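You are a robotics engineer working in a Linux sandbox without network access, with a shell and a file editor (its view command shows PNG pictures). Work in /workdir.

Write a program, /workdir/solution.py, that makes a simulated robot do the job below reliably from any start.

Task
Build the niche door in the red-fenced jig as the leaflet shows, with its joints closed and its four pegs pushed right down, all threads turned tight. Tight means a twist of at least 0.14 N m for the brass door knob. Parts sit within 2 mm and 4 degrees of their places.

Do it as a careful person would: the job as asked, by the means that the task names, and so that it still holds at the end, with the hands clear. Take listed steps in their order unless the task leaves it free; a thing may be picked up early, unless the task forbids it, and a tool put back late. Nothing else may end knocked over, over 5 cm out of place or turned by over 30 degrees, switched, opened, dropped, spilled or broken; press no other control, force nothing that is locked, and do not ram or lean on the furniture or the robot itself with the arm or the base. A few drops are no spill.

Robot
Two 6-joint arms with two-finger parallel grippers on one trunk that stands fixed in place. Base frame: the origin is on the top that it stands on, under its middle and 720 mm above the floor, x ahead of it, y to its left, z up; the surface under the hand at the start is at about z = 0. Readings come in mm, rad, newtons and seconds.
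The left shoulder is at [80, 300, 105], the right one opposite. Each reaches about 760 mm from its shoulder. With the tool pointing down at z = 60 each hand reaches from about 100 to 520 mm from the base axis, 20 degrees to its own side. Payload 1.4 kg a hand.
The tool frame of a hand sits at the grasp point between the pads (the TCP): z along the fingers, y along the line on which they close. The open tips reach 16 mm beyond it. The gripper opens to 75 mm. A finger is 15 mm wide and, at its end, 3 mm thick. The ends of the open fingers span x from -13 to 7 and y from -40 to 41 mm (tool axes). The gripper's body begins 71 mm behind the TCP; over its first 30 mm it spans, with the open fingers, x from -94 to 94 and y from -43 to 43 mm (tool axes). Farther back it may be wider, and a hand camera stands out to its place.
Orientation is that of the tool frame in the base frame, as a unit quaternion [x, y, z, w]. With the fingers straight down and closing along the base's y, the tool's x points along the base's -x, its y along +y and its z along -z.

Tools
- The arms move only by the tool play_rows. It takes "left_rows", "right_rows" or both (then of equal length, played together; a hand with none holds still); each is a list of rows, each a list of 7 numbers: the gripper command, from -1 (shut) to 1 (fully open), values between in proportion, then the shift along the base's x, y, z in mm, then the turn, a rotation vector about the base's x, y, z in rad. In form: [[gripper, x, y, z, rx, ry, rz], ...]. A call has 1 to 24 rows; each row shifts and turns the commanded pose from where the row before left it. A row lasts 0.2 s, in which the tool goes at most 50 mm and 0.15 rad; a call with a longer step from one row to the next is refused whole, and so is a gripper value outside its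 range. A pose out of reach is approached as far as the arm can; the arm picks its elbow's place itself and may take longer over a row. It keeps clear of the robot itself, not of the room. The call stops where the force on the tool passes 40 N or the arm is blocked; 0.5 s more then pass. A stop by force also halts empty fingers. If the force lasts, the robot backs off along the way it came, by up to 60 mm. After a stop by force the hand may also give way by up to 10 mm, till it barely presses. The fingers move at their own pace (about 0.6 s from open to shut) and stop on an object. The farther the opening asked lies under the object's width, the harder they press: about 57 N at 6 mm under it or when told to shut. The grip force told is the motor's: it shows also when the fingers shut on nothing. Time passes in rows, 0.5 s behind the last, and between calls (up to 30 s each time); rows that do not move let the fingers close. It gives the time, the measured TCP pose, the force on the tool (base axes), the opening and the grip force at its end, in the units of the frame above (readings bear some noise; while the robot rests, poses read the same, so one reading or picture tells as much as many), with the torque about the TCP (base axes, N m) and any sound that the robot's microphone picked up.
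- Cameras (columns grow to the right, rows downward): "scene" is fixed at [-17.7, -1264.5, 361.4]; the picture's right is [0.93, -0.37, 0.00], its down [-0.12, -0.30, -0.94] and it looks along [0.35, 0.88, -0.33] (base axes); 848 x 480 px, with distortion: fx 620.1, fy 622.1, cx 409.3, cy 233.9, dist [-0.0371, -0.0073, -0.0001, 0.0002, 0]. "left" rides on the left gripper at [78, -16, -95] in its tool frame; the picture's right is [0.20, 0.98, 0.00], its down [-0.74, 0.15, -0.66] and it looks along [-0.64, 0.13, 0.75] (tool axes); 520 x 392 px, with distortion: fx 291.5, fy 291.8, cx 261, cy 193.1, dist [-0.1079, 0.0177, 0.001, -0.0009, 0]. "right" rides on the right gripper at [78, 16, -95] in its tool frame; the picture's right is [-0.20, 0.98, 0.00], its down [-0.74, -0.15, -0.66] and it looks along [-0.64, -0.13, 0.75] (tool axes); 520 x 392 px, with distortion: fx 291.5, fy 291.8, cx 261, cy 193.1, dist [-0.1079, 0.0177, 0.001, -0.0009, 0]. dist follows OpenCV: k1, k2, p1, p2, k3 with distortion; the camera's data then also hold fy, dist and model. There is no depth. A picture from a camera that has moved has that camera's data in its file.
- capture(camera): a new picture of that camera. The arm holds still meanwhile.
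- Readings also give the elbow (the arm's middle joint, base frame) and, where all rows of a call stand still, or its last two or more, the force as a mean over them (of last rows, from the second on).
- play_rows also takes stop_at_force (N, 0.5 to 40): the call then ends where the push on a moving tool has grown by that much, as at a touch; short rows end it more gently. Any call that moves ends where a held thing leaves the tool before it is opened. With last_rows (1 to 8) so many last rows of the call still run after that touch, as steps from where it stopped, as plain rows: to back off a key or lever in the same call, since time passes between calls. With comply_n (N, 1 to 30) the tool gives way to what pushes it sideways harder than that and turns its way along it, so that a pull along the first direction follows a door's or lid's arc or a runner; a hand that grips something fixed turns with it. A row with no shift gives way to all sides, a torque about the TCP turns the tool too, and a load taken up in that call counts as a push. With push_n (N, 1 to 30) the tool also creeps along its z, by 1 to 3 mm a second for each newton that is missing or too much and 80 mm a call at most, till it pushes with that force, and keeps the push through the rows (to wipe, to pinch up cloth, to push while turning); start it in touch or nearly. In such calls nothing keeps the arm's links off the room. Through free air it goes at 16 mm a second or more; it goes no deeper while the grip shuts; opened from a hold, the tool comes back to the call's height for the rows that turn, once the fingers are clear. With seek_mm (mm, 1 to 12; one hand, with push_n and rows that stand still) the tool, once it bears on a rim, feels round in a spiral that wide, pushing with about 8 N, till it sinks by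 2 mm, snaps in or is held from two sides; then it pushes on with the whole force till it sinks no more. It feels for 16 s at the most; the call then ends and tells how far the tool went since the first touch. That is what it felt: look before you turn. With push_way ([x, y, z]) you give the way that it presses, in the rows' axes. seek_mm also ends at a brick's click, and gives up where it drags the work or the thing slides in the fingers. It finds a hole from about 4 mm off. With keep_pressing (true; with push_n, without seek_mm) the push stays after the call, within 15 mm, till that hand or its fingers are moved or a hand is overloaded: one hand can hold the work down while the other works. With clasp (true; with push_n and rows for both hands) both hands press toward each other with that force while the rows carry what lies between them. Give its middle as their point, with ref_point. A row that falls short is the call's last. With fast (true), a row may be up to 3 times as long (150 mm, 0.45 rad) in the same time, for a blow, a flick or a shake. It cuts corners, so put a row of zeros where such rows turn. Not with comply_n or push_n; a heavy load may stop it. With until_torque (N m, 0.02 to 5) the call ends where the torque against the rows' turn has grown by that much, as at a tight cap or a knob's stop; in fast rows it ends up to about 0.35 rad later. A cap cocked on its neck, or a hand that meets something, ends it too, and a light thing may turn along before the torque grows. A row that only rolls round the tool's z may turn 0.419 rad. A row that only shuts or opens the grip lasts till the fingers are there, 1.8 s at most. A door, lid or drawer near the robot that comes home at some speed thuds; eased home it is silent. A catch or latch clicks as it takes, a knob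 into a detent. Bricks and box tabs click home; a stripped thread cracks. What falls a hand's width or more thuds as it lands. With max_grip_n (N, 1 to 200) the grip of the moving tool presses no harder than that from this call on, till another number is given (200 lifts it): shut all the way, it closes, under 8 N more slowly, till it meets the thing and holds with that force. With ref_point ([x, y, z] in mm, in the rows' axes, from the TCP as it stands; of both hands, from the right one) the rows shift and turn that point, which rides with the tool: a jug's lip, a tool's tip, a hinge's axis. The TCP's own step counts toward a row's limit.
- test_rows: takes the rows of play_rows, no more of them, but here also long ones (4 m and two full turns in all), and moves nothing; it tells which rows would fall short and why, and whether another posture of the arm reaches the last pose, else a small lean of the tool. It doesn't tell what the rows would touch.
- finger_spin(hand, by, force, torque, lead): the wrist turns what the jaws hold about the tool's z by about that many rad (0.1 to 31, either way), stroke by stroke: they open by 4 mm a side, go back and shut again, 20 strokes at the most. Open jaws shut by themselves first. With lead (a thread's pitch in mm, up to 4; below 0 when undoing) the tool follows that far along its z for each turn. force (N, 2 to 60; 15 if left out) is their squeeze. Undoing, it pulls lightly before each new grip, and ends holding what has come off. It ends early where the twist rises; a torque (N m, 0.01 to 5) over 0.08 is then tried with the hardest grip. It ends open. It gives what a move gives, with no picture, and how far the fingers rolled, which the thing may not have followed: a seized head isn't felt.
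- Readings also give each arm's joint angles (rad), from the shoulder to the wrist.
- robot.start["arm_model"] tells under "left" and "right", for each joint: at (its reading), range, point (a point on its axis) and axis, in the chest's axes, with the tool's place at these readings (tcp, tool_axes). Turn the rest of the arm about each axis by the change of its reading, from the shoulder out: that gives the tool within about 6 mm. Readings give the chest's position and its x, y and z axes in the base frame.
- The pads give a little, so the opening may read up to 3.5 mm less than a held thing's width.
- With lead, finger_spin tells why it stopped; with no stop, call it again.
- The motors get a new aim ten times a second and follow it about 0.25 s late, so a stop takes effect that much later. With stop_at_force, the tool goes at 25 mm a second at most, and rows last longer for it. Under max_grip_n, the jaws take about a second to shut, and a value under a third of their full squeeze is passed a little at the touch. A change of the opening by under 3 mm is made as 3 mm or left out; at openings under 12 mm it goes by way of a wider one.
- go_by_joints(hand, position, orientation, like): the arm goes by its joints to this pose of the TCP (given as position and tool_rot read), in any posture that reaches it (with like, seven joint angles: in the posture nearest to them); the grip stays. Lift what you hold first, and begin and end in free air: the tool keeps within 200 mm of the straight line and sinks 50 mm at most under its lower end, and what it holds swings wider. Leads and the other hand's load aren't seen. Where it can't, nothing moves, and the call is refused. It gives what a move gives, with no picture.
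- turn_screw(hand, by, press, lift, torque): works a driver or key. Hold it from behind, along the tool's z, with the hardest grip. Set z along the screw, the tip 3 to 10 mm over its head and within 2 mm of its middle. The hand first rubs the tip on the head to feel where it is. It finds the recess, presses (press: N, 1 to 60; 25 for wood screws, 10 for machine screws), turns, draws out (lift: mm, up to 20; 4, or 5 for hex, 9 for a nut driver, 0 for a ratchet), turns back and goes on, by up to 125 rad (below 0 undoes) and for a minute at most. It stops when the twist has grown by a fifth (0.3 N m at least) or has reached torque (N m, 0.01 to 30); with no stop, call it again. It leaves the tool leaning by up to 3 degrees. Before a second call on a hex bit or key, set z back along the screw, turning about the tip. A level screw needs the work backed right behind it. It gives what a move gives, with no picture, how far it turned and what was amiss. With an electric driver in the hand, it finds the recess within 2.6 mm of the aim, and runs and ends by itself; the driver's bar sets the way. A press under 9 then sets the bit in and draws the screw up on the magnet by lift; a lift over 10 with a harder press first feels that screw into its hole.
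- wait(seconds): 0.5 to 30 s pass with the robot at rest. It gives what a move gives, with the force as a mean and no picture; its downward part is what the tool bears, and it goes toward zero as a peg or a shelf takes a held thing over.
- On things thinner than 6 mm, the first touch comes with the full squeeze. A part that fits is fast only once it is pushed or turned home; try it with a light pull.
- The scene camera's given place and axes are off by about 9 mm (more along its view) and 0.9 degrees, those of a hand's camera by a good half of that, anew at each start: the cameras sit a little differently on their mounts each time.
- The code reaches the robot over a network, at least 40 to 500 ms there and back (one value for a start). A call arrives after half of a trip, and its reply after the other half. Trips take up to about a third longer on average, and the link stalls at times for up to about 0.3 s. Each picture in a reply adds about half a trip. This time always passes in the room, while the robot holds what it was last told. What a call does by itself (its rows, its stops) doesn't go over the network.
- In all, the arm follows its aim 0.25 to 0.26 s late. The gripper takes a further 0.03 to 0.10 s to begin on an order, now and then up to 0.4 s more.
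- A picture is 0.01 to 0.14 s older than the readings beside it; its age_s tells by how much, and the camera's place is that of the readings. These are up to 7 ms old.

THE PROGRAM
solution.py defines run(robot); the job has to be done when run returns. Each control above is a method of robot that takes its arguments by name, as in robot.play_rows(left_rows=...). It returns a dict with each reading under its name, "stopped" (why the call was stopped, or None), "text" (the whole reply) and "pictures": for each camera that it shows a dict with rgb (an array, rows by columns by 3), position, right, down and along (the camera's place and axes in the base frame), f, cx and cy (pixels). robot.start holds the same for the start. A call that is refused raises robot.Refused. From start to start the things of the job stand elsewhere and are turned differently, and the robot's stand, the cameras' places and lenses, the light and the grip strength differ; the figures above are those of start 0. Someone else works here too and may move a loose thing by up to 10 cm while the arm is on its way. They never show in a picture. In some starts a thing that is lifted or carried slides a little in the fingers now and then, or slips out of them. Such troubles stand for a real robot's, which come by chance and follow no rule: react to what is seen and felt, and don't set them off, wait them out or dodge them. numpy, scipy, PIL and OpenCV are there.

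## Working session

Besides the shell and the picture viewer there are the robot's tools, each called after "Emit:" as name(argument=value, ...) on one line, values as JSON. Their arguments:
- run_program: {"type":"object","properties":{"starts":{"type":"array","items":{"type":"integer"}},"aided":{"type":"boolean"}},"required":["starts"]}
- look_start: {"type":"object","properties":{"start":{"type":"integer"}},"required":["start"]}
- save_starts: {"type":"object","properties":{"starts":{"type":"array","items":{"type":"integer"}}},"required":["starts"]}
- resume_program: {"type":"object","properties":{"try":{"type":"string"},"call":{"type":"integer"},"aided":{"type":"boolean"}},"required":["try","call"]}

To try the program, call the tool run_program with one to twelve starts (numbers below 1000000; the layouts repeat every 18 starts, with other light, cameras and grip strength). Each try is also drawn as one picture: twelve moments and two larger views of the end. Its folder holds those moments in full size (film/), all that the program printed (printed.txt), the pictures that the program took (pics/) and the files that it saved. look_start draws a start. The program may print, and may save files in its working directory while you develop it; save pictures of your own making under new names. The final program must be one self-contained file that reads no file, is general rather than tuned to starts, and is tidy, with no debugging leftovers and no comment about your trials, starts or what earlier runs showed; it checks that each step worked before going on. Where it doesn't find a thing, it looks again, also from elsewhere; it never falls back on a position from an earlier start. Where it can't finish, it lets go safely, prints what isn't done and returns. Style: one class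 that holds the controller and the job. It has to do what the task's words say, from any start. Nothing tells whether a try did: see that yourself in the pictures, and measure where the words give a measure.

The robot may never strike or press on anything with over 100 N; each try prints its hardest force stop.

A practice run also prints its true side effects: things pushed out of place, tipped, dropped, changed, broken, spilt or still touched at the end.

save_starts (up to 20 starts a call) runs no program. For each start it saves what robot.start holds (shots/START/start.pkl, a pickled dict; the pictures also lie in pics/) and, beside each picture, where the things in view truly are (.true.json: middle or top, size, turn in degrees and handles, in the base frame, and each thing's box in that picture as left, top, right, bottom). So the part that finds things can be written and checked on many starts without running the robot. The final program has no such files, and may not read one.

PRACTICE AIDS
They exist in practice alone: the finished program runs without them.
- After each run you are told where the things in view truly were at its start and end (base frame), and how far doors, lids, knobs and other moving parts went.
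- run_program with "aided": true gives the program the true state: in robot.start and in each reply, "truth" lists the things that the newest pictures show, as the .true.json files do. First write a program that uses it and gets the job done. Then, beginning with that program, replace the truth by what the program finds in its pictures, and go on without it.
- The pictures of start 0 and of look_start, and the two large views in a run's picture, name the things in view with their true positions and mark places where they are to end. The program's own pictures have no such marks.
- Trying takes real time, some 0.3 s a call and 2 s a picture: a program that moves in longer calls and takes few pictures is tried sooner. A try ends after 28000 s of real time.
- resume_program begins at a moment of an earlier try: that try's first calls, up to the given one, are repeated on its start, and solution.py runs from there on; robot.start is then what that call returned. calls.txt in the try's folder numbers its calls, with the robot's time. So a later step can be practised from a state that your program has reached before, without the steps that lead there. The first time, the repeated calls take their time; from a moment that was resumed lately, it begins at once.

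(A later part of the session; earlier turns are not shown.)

```bash
cd /workdir; ls; ls dev; wc -l dev/p*.py; cat dev/p5_search.py
```

```text
dev
out
pics
runs
shots
solution.py
start0
__pycache__
bot.py
build.sh
c1.py
c2.py
data.py
dbg.py
devbot.py
door.py
ed.py
edgestat.py
entries.py
final.py
fing.pkl
fing.py
geo.py
geo2.py
geo3.py
grid.py
jigobs.pkl
kerr.py
kin.py
last.py
layouts.py
list.py
lt.py
mont.py
p1_geometry.py
p2_shapes.py
p3_vision.py
p4_class.py
p5_search.py
p6_handling.py
p7_job.py
p8_pegs.py
p9_run.py
partobs.pkl
pegs.py
resume.sh
sheet.py
show.py
stiff.py
t1.py
t10.py
t11.py
t12.py
t13.py
t14.py
t15.py
t16.py
t17.py
t18.py
t19.py
t2.py
t20.py
t21.py
t22.py
t23.py
t24.py
t25.py
t26.py
t27.py
t28.py
t29.py
t3.py
t30.py
t31.py
t32.py
t33.py
t4.py
t5.py
t6.py
t7.py
t8.py
t9.py
tr.py
vis0.py
wrapper.py
   223 dev/p1_geometry.py
   127 dev/p2_shapes.py
   326 dev/p3_vision.py
   338 dev/p4_class.py
   210 dev/p5_search.py
   271 dev/p6_handling.py
   263 dev/p7_job.py
   126 dev/p8_pegs.py
   119 dev/p9_run.py
    10 dev/pegs.py
  2013 total

    # ---- finding things

    def revisit(self, view):
        """Puts the estimate back to the moment of a view and marks the pixels that known things leave open.

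        Unexplained pixels show no known thing; vacant ones may also show the bare wood or the fence.
        """
        self.take_reading(view.hand, view.reading)
        view.camera = self.where(self.arms[view.hand].camera)
        masks = {(PLATE,): view.free.copy(), (PLATE, FENCE, PINE, OAK, BEAD): view.free.copy()}
        for body in self.known():
            for solid in body.shape.solids:
                points = carry(self.where(body), solid.corners)
                points = np.linspace(points[:, None], points[None], 7 if len(points) < 13 else 2).reshape(-1, 3)
                uv = project(view.lens, view.camera, points)
                uv = uv[uv[:, 0] != UNSEEN].round().astype(np.int32)
                for spared, mask in masks.items():
                    if len(uv) and solid.material not in spared:
                        cv2.fillConvexPoly(mask, cv2.convexHull(uv), 0)
        view.unexplained, view.vacant = (cv2.erode(mask, np.ones((5, 5))) for mask in masks.values())

    def fit_jig(self, view, guess=None):
        """The fit of the jig with its stile to a view, or None if there is no fair one."""
        self.take_reading(view.hand, view.reading)
        if not any(arm.anchored for arm in self.arms.values()):
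            self.assume(self.jig, guess, np.zeros(6))
            self.assume(self.grooved, guess @ flat(0, 0, PLATE_TOP, 180), RESTING)
            self.loosen_together([self.jig, self.grooved], spread((15, 15, 0), (0, 0, 4)))
        fit = self.fit(view, [self.jig, self.grooved], 3, guess)
        return fit if fit and fit.shares.min() > 0.6 and fit.counts.min() > 60 and fit.surprise < 60 else None

    def anchor(self, arm, views):
        """Ties an arm to the jig by the three views that fit best, each in its turn, as clutter misleads some."""
        guesses = []
        for view in views:
            self.revisit(view)
            view.unexplained = view.free
            guesses += footprint_guesses(view, "jig", np.zeros(MAP_SIZE))
        options = [(guess.view, guess.poses[0]) for guess in sorted(guesses, key=lambda guess: -guess.score)[:7]]
        while options and arm.anchored < 3:
            supports = [fit.support if (fit := self.fit_jig(*option)) else 0 for option in options]
            fit = self.fit_jig(*options.pop(np.argmax(supports)))
            if not fit or fit.support < 0:
                break
            self.accept(fit)
            arm.anchored, options = arm.anchored + 1, [(view, None) for view, _ in options]
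        if not any(arm.anchored for arm in self.arms.values()):
            self.jig.T = self.grooved.T = None

    def witnesses(self, views, kind, T):
        """The few views that show a thing at T best."""
        points = carry(T, SHAPES[kind].points[::4])
        shown = [sample(view.free, project(view.lens, view.camera, points[None])).mean() for view in views]
        worth = [share / size(view.camera[:3, 3] - T[:3, 3]) ** 2 for share, view in zip(shown, views)]
        return [views[k] for k in np.argsort(worth)[::-1][:4] if shown[k] > 0.3 and worth[k] > 0.3 * max(worth)]

    def weigh(self, kind, T, origin, witnesses):
        """Fits a guess to the view that it came from, and finds how well the witnesses bear it out."""
        body, fits = self.candidate, []
        body.kind, body.shape = kind, SHAPES[kind]
        self.assume(body, T, doubt_of(kind, T, 25 if kind == "leaflet" else 8))
        self.take_reading(origin.hand, origin.reading)
        fit = self.fit(origin, [body], seeds=8)
        if fit and fit.shares[0] > 0.6:
            self.assume(body, fit.poses[1], doubt_of(kind, T, 2.5))
            for view in witnesses:
                self.take_reading(view.hand, view.reading)
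                fits.append(self.fit(view, [body], seeds=2))
        fits, T, body.T = [fit for fit in fits if fit], body.T, None
        credible = fits and np.average([fit.shares[0] for fit in fits], weights=[fit.counts[0] for fit in fits]) > 0.6
        return Record(kind=kind, T=T, origin=origin, support=sum(fit.support for fit in fits) if credible else -np.inf)

    def reconsider(self, found, witnesses, last):
        """Weighs a board that was found against itself turned end for end, and against both slightly propped up.

        In doubt, it lies level and points the way that it last did.
        """
        options = [found] + [self.weigh(found.kind, found.T @ flat(z=lift, yaw=yaw), found.origin, witnesses)
                             for lift in (0, 2) for yaw in (0, 180)]
        self.debug_guess(None, options)
        merits = np.array([option.support for option in options]) * [1, 1, 1, 0.85, 0.85]
        if last is not None:
            merits *= [1 + 0.1 * option.T[:3, 0] @ last[:3, 0] for option in options]
        return options[merits.argmax()]

    def missing(self, kinds):
        return [body for body in self.bodies if body.kind in kinds and body.T is None and body is not self.candidate]

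    def occupied(self, kind, point):
        """Whether a known part is at this point; pegs and the knob may sit within a board."""
        return any((solid.faces[:, :3] @ spot(inv(self.where(body)), point) + solid.faces[:, 3]).max() < 4
                   for body in self.known() if body is not self.jig and (kind not in ROUND or body.kind in ROUND)
                   for solid in body.shape.solids)

    def seats(self, part):
        """The poses close to where a round part was lost at which it would sit, more or less deep, in a seat."""
        places = [self.door(step.place) @ step.place for step in self.steps if step.parts[0].kind == part.kind]
        return [moved(T, lift * UP) for T in places if part.kind in ROUND and size((T - part.last)[:2, 3]) < 60
                for lift in (0, 5, 10)]

    def discover(self, views, kinds):
        """Finds in the views what is missing of these kinds of things, which may be taken for each other."""
        guesses, heights = [], self.heights(margin=0)
        for view in views if self.missing(kinds) else []:
            self.revisit(view)
            for kind in kinds:
                guesses += (blob_guesses if kind in ROUND else footprint_guesses)(view, kind, heights)
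        for part in self.missing(kinds):
            if part.last is not None:
                guesses.append(fallen_guess(views, part, heights, self.random))
                guesses[-1].poses += self.seats(part)
        guesses.sort(key=lambda guess: -guess.score)
        for _ in range(25):
            guesses = [guess for guess in guesses if guess.view is None or not self.occupied(guess.kind, guess.centre)]
            if not guesses or not self.missing(kinds):
                break
            first = guesses[0]
            reach = (70, 20, 99) if first.kind in BOARDS else 5 if first.kind in ROUND else (40, 150, 99)
            near = [g for g in guesses if (np.abs((g.centre - first.centre) @ first.poses[0][:3, :3]) < reach).all()]
            rivals = [g for kind in kinds for g in [g for g in near if g.kind == kind][:4 // len(kinds)]]
            guesses = [guess for guess in guesses if not among(guess, rivals)]
            witnesses = self.witnesses(views, first.kind, first.poses[0])
            options = [self.weigh(g.kind, T, g.view or [*witnesses, *views][0], witnesses)
                       for g in rivals for T in g.poses]
            best = max(options, key=lambda option: option.support)
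            self.debug_guess(first, best)
            if best.support > 8 and self.missing([best.kind]) and not self.occupied(best.kind, spot(best.T, 10 * UP)):
                body = self.missing([best.kind])[0]
                best = self.reconsider(best, witnesses, body.last) if body.kind in BOARDS else best
                self.assume(body, best.T, doubt_of(best.kind, best.T, 3))
                if not any([among(body, self.study(view, seeds=2)) for view in witnesses]):
                    body.T = None

    def debug_guess(self, guess, best):
        pass

    def examine(self, views):
        """Finds in the views what is still missing."""
        for hand, arm in self.arms.items():
            if not arm.anchored:
                self.anchor(arm, [view for view in views if view.hand == hand])
        views = [view for view in views if self.arms[view.hand].anchored]
        for view in views:
            self.revisit(view)
        for view in sorted(views, key=lambda view: size(view.camera[:2, 3] - self.jig.T[:2, 3])):
            self.study(view, seeds=3)
        for kinds in (["leaflet"], BOARDS, ROUND):
            self.discover(views, kinds)
        for hand in HANDS:
            self.take_reading(hand, self.reading)

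    def vantages(self, rings, shift=0):
        return [(hand, flat(*self.arms[hand].base, side * (bearing + shift)) @ pointing(radius, 0, height, 0, pitch))
                for hand, side in zip(HANDS, (1, -1))
                for radius, height, pitch, bearings in rings for bearing in bearings]

    def viewpoints(self, point, distance):
        """A few easy tool poses from which a hand camera sees a point from different sides, clear of the fingers."""
        yaw, pitch = combinations(np.arange(0, 360, 30), [0, 10, 20, 30, 40])
        tools = pointing(*point, yaw, pitch) @ pose(distance * np.array([0.37, 0, -0.93]) - [78, 0, -94])
        heights = np.maximum(self.heights(margin=20), 40) + 15
        costs = np.array([self.effort(hand, tools, 0, heights) + pitch / 25
                          + size(tools[:, :3, 3] - self.tool(hand)[:3, 3]) / 400 for hand in HANDS])
        for _ in range(3):
            hand, choice = np.unravel_index(costs.argmin(), costs.shape)
            if np.isfinite(costs[hand, choice]):
                yield HANDS[hand], tools[choice]
            costs[:, np.abs(wrap(yaw - yaw[choice])) < 50] = np.inf

    def look_from(self, hand, T):
        self.take_turn(hand)
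        self.arms[hand].grip = SHUT
        self.travel(hand, T)
        return self.capture(hand)

    def tour(self, vantages):
        self.examine([self.look_from(hand, T) for hand, T in vantages])

    def survey(self):
        """Calibrates the cameras and looks round until the jig and all parts are found."""
        for hand in HANDS:
            self.calibrate_mount(hand, self.robot.start["pictures"][hand])
        for rings, shift in ((RINGS[:2], 0), (RINGS[2:], 0), (RINGS, -15)):
            self.tour(self.vantages(rings, shift))
            if not self.missing(SHAPES) and all(arm.anchored for arm in self.arms.values()):
                break
        if self.missing(["jig", *WIDTHS]):
            raise RuntimeError("not found: " + ", ".join(body.kind for body in self.missing(SHAPES)))
        self.table_span = [extreme(body.T[1, 3] for body in self.known()) for extreme in (min, max)]

    def search(self, part):
        """Finds a part anew, looking first around where it was."""
        last = part.last = self.where(part)
        rounds = [list(self.viewpoints(last[:3, 3] * [1, 1, 0], 300))]
        for shift in (0, -15):
            vantages = self.vantages(RINGS, shift)
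            order = np.argsort([size(spot(T, (-130, 0, 0))[:2] - last[:2, 3]) for _, T in vantages])
            rounds += [[vantages[k] for k in sorted(batch)] for batch in np.split(order, [4, 12])]
        part.T = part.holder = None
        try:
            for vantages in rounds[:2 if part.fitted else None]:
                self.tour(vantages)
                if part.T is not None:
                    return
            if not part.fitted:
                raise RuntimeError(f"the {part.kind} shows nowhere")
        finally:
            if part.T is None:
                self.assume(part, last, RESTING)
```

```bash
cd /workdir; cat dev/p6_handling.py
```

```text
    # ---- choosing grips

    def grips(self, part):
        """Tool poses in the part's frame with their costs, and the part's turns that leave it looking the same."""
        if part.kind in ROUND:
            offset, yaw, pitch, roll = combinations([0], [0], [0, 8, 16, 24, 32, 40, 46, 51, -10, -20], [0])
            ways = flat(yaw=np.arange(0, 360, 5))
        else:
            offsets = np.array([0, 0.4, -0.4, 0.8, -0.8]) * GRIP_SPANS[part.kind]
            offset, yaw, pitch, roll = combinations(offsets, [0, 180], [0, 10, 20, 28, 35, -12], [0, 9, -9])
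            ways = np.eye(4)[None]
        poses = about(0, roll) @ grip_poses(offset, yaw, pitch, TIP_HEIGHTS[part.kind])
        poses[:, 1:3, 3] += np.c_[roll / 6, np.abs(roll) / 3]
        if part.kind in ROUND:
            # A lying part is taken near its top at a slant, so that the opposite slant stands it up, or just moved.
            top, height = (11, 0.8) if part.kind == "peg" else (1, 5)
            lying = grip_poses([top, top, 0, 0, 0], [180, 0, 0, 0, 0], np.array([47, -38, 0, 15, 30]), height)
            poses = np.vstack([poses, inv(ATTITUDES[part.kind][1]) @ lying])
            offset, roll = np.pad(offset, (0, 5)), np.pad(roll, (0, 5))
            pitch = np.r_[pitch, -43, 52, 90, 105, 120]
        if part.kind == "peg":
            ways = np.vstack([ways, pose((0, 0, 36)) @ about(1, 180) @ ways])
        return Record(poses=poses, pitch=pitch, roll=roll, ways=ways,
                      costs=np.abs(pitch) / 25 + np.abs(offset) / 40 + 0.3 * (pitch < 0))

    def effort(self, hand, tools, opening, heights):
        """How awkward these tool poses are for an arm, more so where it has balked; infinite where it cannot work."""
        arm = self.arms[hand]
        room = np.minimum(leeway(arm, tools), leeway(arm, moved(tools, 35 * UP)) + 0.08)
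        cost = np.where(room > -0.01, 0.2 / np.clip(room, 0.05, 0.4) - 0.2 + 200 * np.maximum(0.05 - room, 0), np.inf)
        cost += np.maximum(170 - size((tools[..., :3, 3] - arm.base)[..., :2]), 0) / 15
        cost += np.maximum(185 - size(spot(tools, arm.wrist) - arm.base - arm.points[1, 2] * UP), 0) / 8
        for T in arm.balked:
            cost += 5 * ((size((tools - T)[..., :2, 3]) < 35) & ((tools * T)[..., :3, :3].sum((-1, -2)) > 2.96))
        possible = np.isfinite(cost)
        if possible.any():
            free = self.clearance(hand, tools[possible], opening, heights) > -1
            cost[possible] += np.where(free, 0, np.inf)
        return cost

    def resting_places(self, part, margin=16):
        """Level places on the table or the jig's plate: poses by position and yaw, and which of them are free."""
        low, high = np.clip(self.table_span, -470, 470)
        x, y, yaw = (v.reshape(-1, 12) for v in
                     combinations(np.arange(170, 460, 45), np.arange(low, high, 45), np.arange(0, 360, 30)))
        places = flat(x, y, 0, yaw)
        if part.kind in ROUND:
            places = np.vstack([places, places @ ATTITUDES[part.kind][1]])
        outline = carry(places, part.shape.points[::3])
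        level = height_at(self.heights(part, margin), outline).max(-1)
        places[..., 2, 3] += level
        free = (level - height_at(self.heights(part, margin=0), outline).min(-1) < 0.5) & (level < PLATE_TOP + 1)
        return places[free.any(1)], free[free.any(1)]

    def plan(self, parts, goals, upright=False):
        """The next carry: one of the parts to one of the goals, or else to a place where it can be taken anew.

        Each goal is a list of poses that the part must be brought to in one grip.
        """
        direct, indirect = [], []
        for part in parts:
            grips, heights, width = self.grips(part), self.heights(part), WIDTHS[part.kind]
            takes = part.T @ grips.ways[:, None] @ grips.poses
            begins, ends = {}, {}
            for hand in HANDS:
                start = self.effort(hand, takes, width + GRIP_ROOM, heights) + np.abs(grips.roll) / 4
                end = self.effort(hand, goals[:, :, None] @ grips.poses, width + 6, heights).max(1) + 1.5 * grips.costs
                end[:, upright & (grips.pitch != 0) | (grips.roll != 0)] = np.inf
                end += 1.5 * ((goals[:, None, -1] @ grips.poses)[..., 1, 0] > 0.7) * (part.kind == "rail")
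                begins[hand], ends[hand] = start, end
                grip = np.argmin(start.min(0) + end.min(0))
                way, goal = start[:, grip].argmin(), end[:, grip].argmin()
                direct.append(Record(cost=start[way, grip] + end[goal, grip], part=part, hand=hand, goal=goal,
                                     way=grips.ways[way], hold=grips.poses[grip], rest=None))
            indirect.append((part, grips, heights, begins, ends))
        plans = direct
        if min(plan.cost for plan in direct) > REGRIP_COST:
            plans = direct + [plan for options in indirect for plan in self.stop_overs(goals, *options)]
        best = min(plans, key=lambda plan: plan.cost)
        return best if np.isfinite(best.cost) else None

    def stop_overs(self, goals, part, grips, heights, begins, ends):
        """For each hand, the best carry to a resting place: one that allows the last carry, or else lies nearer."""
        places, free = self.resting_places(part)
        if not len(places) or not any(np.isfinite(end.min()) for end in ends.values()):
            return
        there = {hand: self.effort(hand, places[:, :, None] @ grips.poses, WIDTHS[part.kind] + GRIP_ROOM, heights)
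                 + np.where(free, 0, np.inf)[..., None] for hand in HANDS}
        onward = np.min([(there[hand] + ends[hand].min(0)).min(-1) for hand in HANDS], axis=0)
        if part.kind in ROUND:
            standing = places[..., 2, 2] > 0.5
            slanted = np.min([there[hand][..., -5:-3].min(-1) for hand in HANDS], axis=0)
            onward = np.where(standing, onward.min(1, keepdims=True), np.minimum(onward, slanted + 2 * REGRIP_COST))
        goal = goals[:, 0, :2, 3].mean(0)
        distance = size(places[..., :2, 3] - goal)
        nearer = np.where(distance < size(part.T[:2, 3] - goal) - 60, 30 + distance / 50, np.inf)
        onward = np.minimum(onward, nearer) + distance / 400
        for hand in HANDS:
            cost = there[hand] + begins[hand].min(0) + np.minimum(grips.costs, 2.5) / 2 + onward[..., None]
            place, yaw, grip = np.unravel_index(cost.argmin(), cost.shape)
            way = begins[hand][:, grip].argmin()
            yield Record(cost=cost[place, yaw, grip] + REGRIP_COST - 1, part=part, hand=hand, goal=None,
                         way=grips.ways[way], hold=grips.poses[grip], rest=places[place, yaw])

    # ---- taking and putting down

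    def fetch(self, parts, goals, upright=False, lift=20):
        """Gets one of the parts into a grip that suits one of the goals; gives the plan that did it."""
        for _ in range(8):
            plan = self.plan(parts, goals, upright)
            if plan is None and lift:
                (self.drag if parts[0].kind in BOARDS else self.free_round)(parts)
                continue
            if plan is None or plan.rest is not None and not lift:
                break
            if plan.part.kind in ROUND:
                plan.part.T, plan.way = plan.part.T @ plan.way, np.eye(4)
            if self.take(plan.hand, plan.part, plan.way @ plan.hold):
                self.rise(plan.hand, lift)
                if plan.rest is None:
                    return plan
                self.put_down(plan.hand, plan.part, plan.rest)
        raise RuntimeError(f"no {parts[0].kind} could be taken")

    def drag(self, parts):
        """Draws a board that no grip suits toward an arm and into the open, with the shut fingertips on one end."""
        options = []
        steps = carry(flat(yaw=np.arange(0, 360, 30)), [(55, 0, 0)])[:, 0]
        for part in parts:
            outline = carry(part.T, part.shape.points[::3])
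            swept = outline + steps[:, None, None] * np.array([0.3, 0.6, 1.1])[:, None, None]
            blocked = (height_at(self.heights(part, margin=2), swept) > part.T[2, 3] + 1).any((1, 2))
            crowded = (height_at(self.heights(part, margin=26), outline + steps[:, None]) > part.T[2, 3] + 1).mean(1)
            for tip in carry(part.T, DRAG_SPOTS[part.kind] * np.array([[1, 1, 1], [-1, 1, 1]])):
                for hand, arm in self.arms.items():
                    out = tip - arm.base
                    pitch = np.arange(0, 48, 6)
                    tools = pose(tip) @ grip_poses(0, np.degrees(np.arctan2(out[1], out[0])), pitch, 0)
                    cost = self.effort(hand, tools, 0, self.heights(part)) + pitch / 30
                    gain = 10 * crowded + np.abs(size(out + steps) - 350) / 40 + np.where(blocked, np.inf, 0)
                    options.append((cost.min() + gain.min(), part, hand, tools[cost.argmin()], steps[gain.argmin()]))
        cost, part, hand, tool, step = min(options, key=lambda option: option[0])
        if not np.isfinite(cost):
            raise RuntimeError(f"no {part.kind} can be reached")
        self.take_turn(hand)
        self.arms[hand].grip = SHUT
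        self.travel(hand, moved(tool, 25 * UP))
        tool = inv(part.T) @ tool
        if self.sight(hand, part):
            tool = part.T @ tool
            self.settle(hand, moved(tool, 4 * UP), within=2.0)
            for share in np.linspace(0, 1, 5):
                self.press(hand, moved(tool, share * step), force=-4 * UP + 2 * share * unit(step), stride=4.0)
            went = between(tool, self.tool(hand))[:3] * [1, 1, 0]
            self.press(hand, self.tool(hand))
            self.rise(hand, 50)
            lever = tool[:3, 3] - part.T[:3, 3]
            turn = np.cross(lever, went)[2] / (lever[:2] @ lever[:2] + GRIP_SPANS[part.kind] ** 2 / 2)
            self.assume(part, moved(part.T, np.r_[went - np.cross(turn * UP, lever), turn * UP]),
                        spread((8, 8, 0.1), (0.05, 0.05, 6)))
            self.debug("dragged", np.r_[went, 0, 0, turn])
            self.sight(hand, part)

    def free_round(self, parts):
        """Looks again at a round part that no grip suits, and moves it in a makeshift one.

        Lying along an edge, it is taken by its ends. On its head, the knob is taken at a slant and tipped over.
        """
        part = parts[0]
        self.search(part)
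        axis = part.T[:3, 2]
        on_head = part.kind == "knob" and axis[2] < -0.9
        rest = ATTITUDES[part.kind][2 if on_head else 1]
        if on_head:
            yaws, pitch = np.arange(0, 360, 15), np.array([-36, 45])
            grips = grip_poses(0, [0, 180], pitch, 1)
        else:
            middle, height = (0, 0.8) if part.kind == "peg" else (-6.5, 8)
            yaws = np.degrees(np.arctan2(axis[1:2], axis[0]))
            yaw, shift, pitch = combinations([90, -90], [0, 4, -2], [0, 15, 30, 42])
            grips = flat(x=middle, yaw=yaw) @ grip_poses(shift, 0, pitch, height)
        ways, grips = flat(*part.T[:3, 3], yaws) @ pose(-rest[:3, 3]) @ rest, inv(rest) @ grips
        costs = np.array([np.min([self.effort(hand, ways[:, None] @ grips, 36 + GRIP_ROOM, self.heights(part, margin))
                                  - margin for margin in (0, 2, 4)], axis=0) + np.abs(pitch) / 30 for hand in HANDS])
        if not (on_head or abs(axis[2]) < 0.4) or not np.isfinite(costs.min()):
            raise RuntimeError(f"no grip suits the {part.kind}")
        hand, way, grip = np.unravel_index(costs.argmin(), costs.shape)
        part.T = ways[way]
        if self.take(HANDS[hand], part, grips[grip]):
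            self.rise(HANDS[hand], 20)
            self.set_aside(HANDS[hand], part, tilt=23 * on_head)
            self.search(part)

    def sight(self, hand, part):
        """Looks for a part where it is expected, and around there; tells whether it has kept its place."""
        before = part.T
        self.loosen(part.slot, spread((3, 3, 0), (0, 0, 0 if part.kind in ROUND else 2)))
        if not self.look(hand, part, seeds=4):
            self.search(part)
            return False
        return size(between(before, part.T)[:3]) < 12

    def take(self, hand, part, grip):
        """Grips a part; False if that has to be planned anew."""
        width = width_in(grip, part.kind)
        self.take_turn(hand)
        self.arms[hand].grip = (width + GRIP_ROOM) / 37.5 - 1
        self.travel(hand, moved(part.T @ grip, 35 * UP))
        if not self.sight(hand, part):
            return False
        self.settle(hand, moved(part.T @ grip, 30 * UP), within=2.0)
        self.glide(hand, moved(part.T @ grip, 4 * UP), stride=10.0)
        if not (self.look(hand, part) and self.settle(hand, part.T @ grip)):
            self.rise(hand, 35)
            return False
        lying = inv(self.tool(hand)) @ part.T
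        self.set_opening(hand, 0)
        if abs(self.arms[hand].opening - width + 1) > 3.5:
            self.set_opening(hand, width + GRIP_ROOM)
            self.rise(hand, 35)
            return False
        lying[1, 3] -= spot(lying, spot(inv(lying), (0, 0, 9)) * [part.kind in BOARDS, 0, 1])[1]
        self.assume(part, lying, spread((1.5, 0.3, 1.5), (0.7 if part.kind in ROUND else 0.3, 1.5, 0.5)), hand)
        return True

    def rise(self, hand, height):
        self.glide(hand, moved(self.tool(hand), height * UP), stride=12.0)

    def tool_for(self, part, T):
        """The tool pose that puts a held part at T."""
        return T @ inv(part.T)

    def check_hold(self, hand, part):
        """Measures how a held part lies in the fingers, where it may have slid; False if it fails to show."""
        view, T = self.capture(hand), self.where(part)
        if len(visible_edges(view, self.where(self.arms[hand].camera), part.shape, T, [(part.shape, T)])[0]) < 12:
            self.study(view)
            return True
        for scale, seeds in ((1, 4), (4, 16)):
            self.loosen(part.slot, spread((1.5 * scale, 0.1, 1.5 * scale), (0.1, 1.5 * scale, 0.1)))
            if among(part, self.study(view, seeds)):
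                return True
        return False

    def let_go(self, hand, part, rest, room=GRIP_ROOM):
        """Opens the fingers from a part that rests as at the given pose, wherever it has got to on that level."""
        width = width_in(inv(part.T), part.kind)
        rest = moved(rest, between(rest, self.where(part)) * [1, 1, 0, 0, 0, 1])
        self.assume(part, rest, doubt_of(part.kind, rest, 2))
        self.set_opening(hand, width + room)

    def put_down(self, hand, part, T):
        self.travel(hand, self.tool_for(part, moved(T, 15 * UP)))
        self.check_hold(hand, part)
        self.settle(hand, self.tool_for(part, moved(T, 4 * UP)), within=1.2)
        for push in (1, 2, 3.5):
            self.press(hand, self.tool_for(part, T), force=-push * UP, stride=3.0)
            if self.where(part)[2, 3] < T[2, 3] + 0.3:
                break
        self.let_go(hand, part, T)
        self.rise(hand, 35)
        self.look(hand, part)

    def set_aside(self, hand, part, tilt=0):
        """Puts a held part down at a free place close by; the knob may be let go while still tilted about its head."""
        places, free = self.resting_places(part, 26 if part.kind in ROUND else 16)
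        places = places[free] @ pose(21 * UP) @ about(1, tilt) @ pose(-21 * UP)
        cost = self.effort(hand, places @ inv(part.T), width_in(inv(part.T), part.kind) + GRIP_ROOM, self.heights())
        cost += size(places[:, :2, 3] - self.tool(hand)[:2, 3]) / 100 + 5 * (places[:, 2, 2] < 0.5)
        self.put_down(hand, part, places[cost.argmin()])
```

```bash
cd /workdir; cat dev/p4_class.py
```

```text
# ---------------------------------------------------------------- the job

WIDTHS = {"rail": 45.0, "studded stile": 45.0, "slat": 55.0, "peg": 10.0, "knob": 30.0}
TIP_HEIGHTS = {"rail": 8.7, "studded stile": 4.0, "slat": 3.0, "peg": 22.0, "knob": 9.0}
GRIP_SPANS = {"rail": 70.0, "studded stile": 90.0, "slat": 60.0}
# How much of its way a board is pushed, when the fingers have no more room beside it.
PUSHED = {"rail": 13.0, "studded stile": 15.0, "slat": 20.0}
# Where the fingertips find a hold for dragging a board: in a peg's hole, or else on its top.
DRAG_SPOTS = {"rail": (91.3, -1, 13), "studded stile": (103, 6.5, 19), "slat": (68, -6, 16)}
GRIP_ROOM = 20.0
LIGHT_GRIP, TURNING_GRIP = 8.0, 20.0
SNUG, TIGHT = 0.14, 0.45
SHUT = -0.97
REGRIP_COST = 4.5
# Where the cameras look from, about each arm's base: radius, height, pitch, and bearings toward the arm's own side.
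RINGS = [(220, 180, 8, (87, 52, 17, -17, -52)), (280, 200, 17, (-65, -35, 0, 35, 70, 100)),
         (170, 140, 0, (100, 70, 35, 0, -35, -70))]
STILE_PLACES = {"grooved stile": flat(yaw=180), "studded stile": flat(0, -195)}
RESTING = spread((1.5, 1.5, 0.1), (0.05, 0.05, 1.0))


def mouth_of(board, place):
    """How far from its place a board first meets what it slides into."""
    return -200.2 - place[1, 3] if board.kind == "slat" else -32.0


def doubt_of(kind, T, mm):
    """The spread of a resting pose T known to about so many mm; a board may be propped up, a peg sunk or leaning."""
    if kind in ROUND:
        raised = T[2, 3] > PLATE_TOP + 1 and T[2, 2] > 0.9
        tilt = 5 if raised and kind == "peg" and 18 < T[2, 3] < 30 else 0.05
        return spread((mm, mm, 2.5 if raised else 0.1), (tilt, tilt, 2 * min(mm, 6)))
    propped = kind in BOARDS and min(abs(T[2, 3]), abs(T[2, 3] - PLATE_TOP)) + 100 * size(T[2, :2]) > 1.5
    tilt = 1.5 if propped else 0.05
    return spread((mm, mm, 2 * tilt), (tilt, tilt, min(mm, 6) / 2))


def width_in(grip, kind):
    """How wide a part is between the fingers, at a tool pose in its frame."""
    return 36.0 if kind == "peg" and abs(grip[2, 1]) > 0.7 else WIDTHS[kind]


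def tip_depth(pitch):
    """How far the fingertips lie below the TCP."""
    cos, sin = np.cos(np.radians(pitch)), np.sin(np.radians(pitch))
    return np.maximum(15.8 * cos + 6.4 * sin, 11.8 * cos - 8.5 * sin)


def grip_poses(x, yaw, pitch, height):
    """Tool poses with the pads over x and the fingertips at a height."""
    poses = pointing(x, 0, 0, yaw, pitch) @ pose((0, 0, -9))
    poses[:, 2, 3] = height + tip_depth(pitch)
    return poses


class DoorBuilder:
    """Holds the estimate of the scene, the arms' controller and the steps of the job."""

    def __init__(self, robot):
        self.robot, self.reading = robot, robot.start
        self.random = np.random.default_rng(0)
        self.covariance, self.arms, self.bodies = np.zeros((0, 0)), {}, []
        chest = frame(robot.start["chest position"], robot.start["chest axes"])
        for hand in HANDS:
            arm = self.arms[hand] = arm_geometry(robot.start["arm_model"][hand], chest)
            arm.error, arm.slot = ERROR_MEAN.copy(), self.allot(ERROR_SPREAD)
            arm.grip, arm.read, arm.aim, arm.anchored, arm.balked = 1.0, arm.tool, None, 0, []
            arm.camera = self.new_body("camera", nominal_mount(hand), spread((5.5, 3, 5), 0.7), hand)
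            self.take_reading(hand, robot.start)
        self.jig, self.grooved, self.studded, self.knob, self.leaflet = (
            self.new_body(kind) for kind in ("jig", "grooved stile", "studded stile", "knob", "leaflet"))
        self.rails, self.slats, self.pegs = (
            [self.new_body(kind) for _ in range(count)] for kind, count in (("rail", 2), ("slat", 3), ("peg", 4)))
        self.candidate, self.table_span, self.steps = self.new_body("candidate"), None, self.leaflet_steps()
        self.troubles = (RuntimeError, robot.Refused)

    # ---- the estimate

    def allot(self, deviations):
        used = len(self.covariance)
        self.covariance = np.pad(self.covariance, (0, len(deviations)))
        self.covariance[used:, used:] = np.diag(deviations ** 2)
        return np.arange(used, len(self.covariance))

    def new_body(self, kind, T=None, deviations=np.zeros(6), holder=None):
        """A body's T is its pose in its holder's tool frame, else in the base frame; None until it is found."""
        self.bodies.append(Record(kind=kind, shape=SHAPES.get(kind), T=T, holder=holder, slot=self.allot(deviations),
                                  fitted=False, last=None))
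        return self.bodies[-1]

    def assume(self, body, T, deviations, holder=None):
        body.T, body.holder = T, holder
        self.covariance[body.slot] = self.covariance[:, body.slot] = 0
        self.loosen(body.slot, deviations)

    def loosen(self, slot, deviations):
        self.covariance[slot, slot] += deviations ** 2

    def loosen_together(self, bodies, deviations):
        """Allows for bodies having shifted and turned as one."""
        centre = np.mean([body.T[:3, 3] for body in bodies], axis=0)
        slots = np.concatenate([body.slot for body in bodies])
        links = np.vstack([rigid_link(body.T[:3, 3] - centre) for body in bodies]) * deviations
        self.covariance[np.ix_(slots, slots)] += links @ links.T

    def attach(self, body, T, base, deviations):
        """Assumes a body at T that shares the uncertainty of the base that it sits in."""
        link, body.T, body.holder = rigid_link(T[:3, 3] - base.T[:3, 3]), T, None
        self.covariance[body.slot] = link @ self.covariance[base.slot]
        self.covariance[:, body.slot] = self.covariance[:, base.slot] @ link.T
        self.loosen(body.slot, deviations)

    def take_reading(self, hand, reading):
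        """Moves an arm's estimate to a reading; what was known of its slack fades with the distance."""
        arm = self.arms[hand]
        read = pose(reading[hand + "_position"], Rotation.from_quat(reading[hand + "_tool_rot"]).as_rotvec())
        step, slack = between(arm.read, read), arm.slot[18:]
        kept = np.exp(-(size(step[:3]) + 200 * size(step[3:])) / 60)
        arm.error[18:] *= kept
        self.covariance[slack] *= kept
        self.covariance[:, slack] *= kept
        self.loosen(arm.slot, np.r_[0.01 * ERROR_SPREAD[:18], SLACK] * np.sqrt(1 - kept ** 2))
        arm.read, arm.q = read, np.array(reading[hand + "_joint angles"])[JOINTS]
        arm.opening, arm.force = reading[hand + "_grip_width"], np.array(reading[hand + "_ft_force"])
        arm.torque = np.array(reading[hand + "_torque"])

    def tool(self, hand):
        return true_tool(self.arms[hand], self.arms[hand].error)

    def where(self, body):
        return body.T if body.holder is None else self.tool(body.holder) @ body.T

    def known(self):
        return [body for body in self.bodies if body.T is not None and body.shape and body.shape.solids]

    def held(self, hand):
        return next((body for body in self.known() if body.holder == hand), None)

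    def sensitivity(self, body):
        """How a body's pose in the base frame depends on the filter's state."""
        rows = np.zeros((6, len(self.covariance)))
        rows[:, body.slot] = np.eye(6)
        if body.holder:
            arm, tool = self.arms[body.holder], self.tool(body.holder)
            nudged = true_tool(arm, arm.error + 1e-5 * np.eye(len(arm.error))) @ body.T
            rows[:, arm.slot] = between(tool @ body.T, nudged).T / 1e-5
            rows[:, body.slot] = np.kron(np.eye(2), tool[:3, :3])
        return rows

    def fit(self, view, bodies, seeds=1, guess=None):
        """The best of so many fits of these bodies to a view; the first body may be guessed to lie elsewhere."""
        members = [self.arms[view.hand].camera] + bodies
        poses = np.array([self.where(body) for body in members])
        rows = np.vstack([self.sensitivity(body) for body in members])
        prior = rows @ self.covariance @ rows.T + np.diag(np.tile(spread(0.1, 0.04), len(members)) ** 2)
        scenery = [(body.shape, self.where(body)) for body in self.known() if not among(body, bodies)]
        best = None
        for attempt in range(seeds):
            narrow = attempt == seeds - 1 > 0 and guess is None
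            start = np.linalg.cholesky(prior) @ self.random.normal(size=len(prior)) * (attempt > 0 and not narrow)
            if guess is not None:
                seen = np.eye(6, len(prior), 6)
                seen[:, :6] = -rigid_link(poses[1, :3, 3] - poses[0, :3, 3])
                miss = between(poses[1], guess) - seen @ start
                start += prior @ seen.T @ np.linalg.solve(seen @ prior @ seen.T + np.diag(spread(4, 2) ** 2), miss)
            fit = fit_edges(view, poses, [body.shape for body in bodies], scenery, prior, start, narrow)
            if fit:
                fit.rows, fit.bodies = rows, bodies
                best = fit if best is None or fit.support > best.support else best
                if (best.shares >= 0.75)[best.counts > 0].all():
                    break
        return best

    def accept(self, fit):
        link = self.covariance @ fit.rows.T
        change = link @ fit.pull
        self.covariance -= link @ fit.gain @ link.T
        self.covariance = (self.covariance + self.covariance.T) / 2
        for arm in self.arms.values():
            arm.error += change[arm.slot]
        for body in self.bodies:
            if body.T is not None:
                body.T = moved(body.T, change[body.slot])

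    def make_view(self, hand, picture, reading):
        free = unmasked(picture, self.arms[hand].camera.T, reading[hand + "_grip_width"])
        image = balanced(picture["rgb"])
        return Record(hand=hand, lens=picture, reading=reading, image=image, masks=colour_masks(image), free=free)

    def calibrate_mount(self, hand, picture):
        """Finds where the camera sits on the hand from the outline of the open fingers."""
        fingers = self.new_body("fingers", np.eye(4), holder=hand)
        fingers.shape = finger_outline(self.arms[hand].opening)
        view = self.make_view(hand, picture, self.reading)
        view.free[:] = 1
        fit = self.fit(view, [fingers], seeds=12)
        if fit and fit.shares[0] > 0.6:
            self.accept(fit)
            return True
        return False

    def study(self, view, seeds=1):
        """Refines the estimate with a view; gives the bodies that it confirms."""
        self.take_reading(view.hand, view.reading)
        camera = self.where(self.arms[view.hand].camera)
        scene = [(body.shape, self.where(body)) for body in self.known()]
        bodies = [body for body, (shape, T) in zip(self.known(), scene)
                  if len(visible_edges(view, camera, shape, T, scene)[0]) >= (8 if body.holder else 12)]
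        while bodies:
            fit = self.fit(view, bodies, seeds)
            if fit is None:
                break
            if fit.shares.min() >= 0.5:
                self.accept(fit)
                return bodies
            bodies = [body for body, share in zip(bodies, fit.shares) if share >= 0.5 or share > fit.shares.min() + 0.2]
        return []

    def capture(self, hand):
        return self.make_view(hand, self.robot.capture(camera=hand)["pictures"][hand], self.reading)

    def look(self, hand, part=None, seeds=1):
        """Takes a picture and learns from it; tells whether it confirms the part."""
        return among(part, self.study(self.capture(hand), seeds))

    # ---- room to move

    def heights(self, without=None, margin=4.0):
        """A map of how high things stand on the table, widened by a margin."""
        heights = np.zeros(MAP_SIZE, np.float32)
        solids = [carry(body.T, solid.corners) for body in self.known() if body is not without and not body.holder
                  for solid in body.shape.solids]
        solids += [lathe([(77, 170)], *arm.base[:2] + arm.error[12:14]) for arm in self.arms.values()]
        for corners in sorted(solids, key=lambda c: c[:, 2].max()):
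            cells = np.round((corners[:, :2] - MAP_ORIGIN) / MAP_CELL).astype(np.int32)[:, ::-1]
            cv2.fillConvexPoly(heights, cv2.convexHull(cells.copy()), float(corners[:, 2].max()))
        width = 2 * int(margin / MAP_CELL) + 1
        return cv2.dilate(heights, cv2.getStructuringElement(cv2.MORPH_ELLIPSE, (width, width)))

    def clearance(self, hand, tools, opening, heights, load=None):
        """How far the hand, its wrist and what it carries stay above everything, at these tool poses."""
        arm, points = self.arms[hand], hand_points(opening)
        if load:
            points = np.vstack([points, carry(load.T, load.shape.points[::5])])
        wrist, z = spot(tools, arm.wrist), tools[..., :3, 2]
        side = np.cross(UP, unit((wrist - arm.base) * [1, 1, 0]))
        motor = [wrist + 115 * unit(np.cross(z, side)) + 30 * (z + k * side) for k in (-1, 1)]
        points = np.concatenate([carry(tools, points), np.stack(motor, -2)], -2)
        return (points[..., 2] - height_at(heights, points)).min(-1)

    # ---- motion

    def note(self, reply):
        self.reading = {**self.reading, **reply}
        for hand in HANDS:
            self.take_reading(hand, self.reading)
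        return reply["stopped"] or ("out of reach" if "out of reach" in reply.get("text", "") else None)

    def play(self, hand, steps, **options):
        """Plays steps of the commanded pose."""
        rows = [[self.arms[hand].grip, *map(float, step)] for step in steps]
        for first in range(0, len(rows), 24):
            stopped = self.note(self.robot.play_rows(**{hand + "_rows": rows[first:first + 24]}, **options))
            if stopped or self.dropped(hand):
                self.arms[hand].aim = None
                self.arms[hand].balked += [] if self.dropped(hand) else [self.tool(hand)]
                raise RuntimeError(f"the {hand} arm was stopped: {stopped or 'it lost its load'}")

    def dropped(self, hand):
        load = self.held(hand)
        return load is not None and self.arms[hand].opening < WIDTHS[load.kind] - 6

    def press(self, hand, *path, force=np.zeros(3), stride=6.0):
        """Follows a path in touch with things, pressing with a force where they hold the tool to the path."""
        arm = self.arms[hand]
        aims = posture(arm, np.array([self.tool(hand), *path]))
        aims[1:] = [within_limits(arm, q, T) for q, T in zip(aims[1:], path)]
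        aims[1:] += strain(arm, aims[1:], force)
        aims[0] = aims[0] if arm.aim is None else arm.aim
        reads = forward(arm, aims)[-1]
        steps = between(reads[:-1], reads[1:])
        parts = np.maximum(size(steps[:, :3]) / stride, size(steps[:, 3:]) / 0.12).astype(int) + 1
        arm.aim = aims[-1]
        self.play(hand, np.repeat(steps / parts[:, None], parts, axis=0))

    def glide(self, hand, *path, stride=20.0):
        """Moves through free air."""
        self.press(hand, *path, stride=stride)
        self.arms[hand].aim = None

    def settle(self, hand, target, within=1.0):
        """Goes to a pose close by and takes out what the soft joints leave over; tells whether it came near."""
        free = self.arms[hand].force
        for attempt, bound in enumerate(within * np.array([1, 1, 1, 1.5, 2.5, 2.5])):
            miss = between(self.tool(hand), target)
            if size(miss[:3]) < bound and size(miss[3:]) < np.radians(0.4 * bound):
                break
            self.glide(hand, moved(target, -0.25 * miss * (attempt > 0)), stride=8.0)
            left = between(self.tool(hand), target)
            if self.arms[hand].force[2] - free[2] > 4.5 and left[2] < -2:
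                self.glide(hand, moved(self.tool(hand), -left[:3]))
                return size(left[:3]) < 4
        return size(between(self.tool(hand), target)[:3]) < 4

    def travel(self, hand, target):
        """Goes up as far as needed, across by the joints, drawn in if that saves height, and down to the target."""
        arm, load, start = self.arms[hand], self.held(hand), self.tool(hand)
        heights, opening = np.maximum(self.heights(margin=10), 30), 37.5 * (arm.grip + 1)
        opening = arm.opening if load else max(opening, arm.opening)
        ways = zip(*combinations(np.arange(min(start[2, 3], target[2, 3]), 260, 8), [0, 60, 130]))
        for level, tuck in sorted(ways, key=lambda way: way[0] + 0.7 * way[1]):
            ends = np.array([moved(T, max(level - T[2, 3], 0) * UP) for T in (start, target)])
            first, last = inverse(arm, ends)
            count = int(max(np.abs(last - first) / [0.06, 0.06, 0.09, 0.1, 0.1, 0.1])) + 2
            path = forward(arm, np.linspace(first, last, count))[-1]
            path[:, 2, 3] = np.linspace(*ends[:, 2, 3], count)
            out, bow = path[:, :2, 3] - arm.base[:2], np.clip(2 * np.sin(np.linspace(0, np.pi, count)), 0, 1)
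            path[:, :2, 3] -= unit(out) * np.clip(size(out) - 230, 0, tuck * bow)[:, None]
            path[[0, -1]] = ends
            dense = np.concatenate([moved(path[:-1], t * between(path[:-1], path[1:])) for t in (0, 0.33, 0.67, 1)])
            if self.clearance(hand, dense, opening, heights, load).min() > 12:
                self.glide(hand, *path, target, stride=28.0 if load else 40.0)
                return
        raise RuntimeError(f"the {hand} arm has no free way")

    def set_opening(self, hand, opening, force=200):
        self.arms[hand].grip = float(np.clip(opening / 37.5 - 1, -1, 1))
        self.play(hand, np.zeros((1, 6)), max_grip_n=force)

    def park(self, hand):
        arm, yaw = self.arms[hand], 80.0 if hand == "left" else -80.0
        target = flat(*arm.base, yaw) @ pointing(210, 0, 130, 0, 5)
        if size(between(self.tool(hand), target)[:3]) > 30:
            self.travel(hand, target)

    def take_turn(self, hand):
        """Gets the other arm out of this one's way."""
        self.park(HANDS[1 - HANDS.index(hand)])
```

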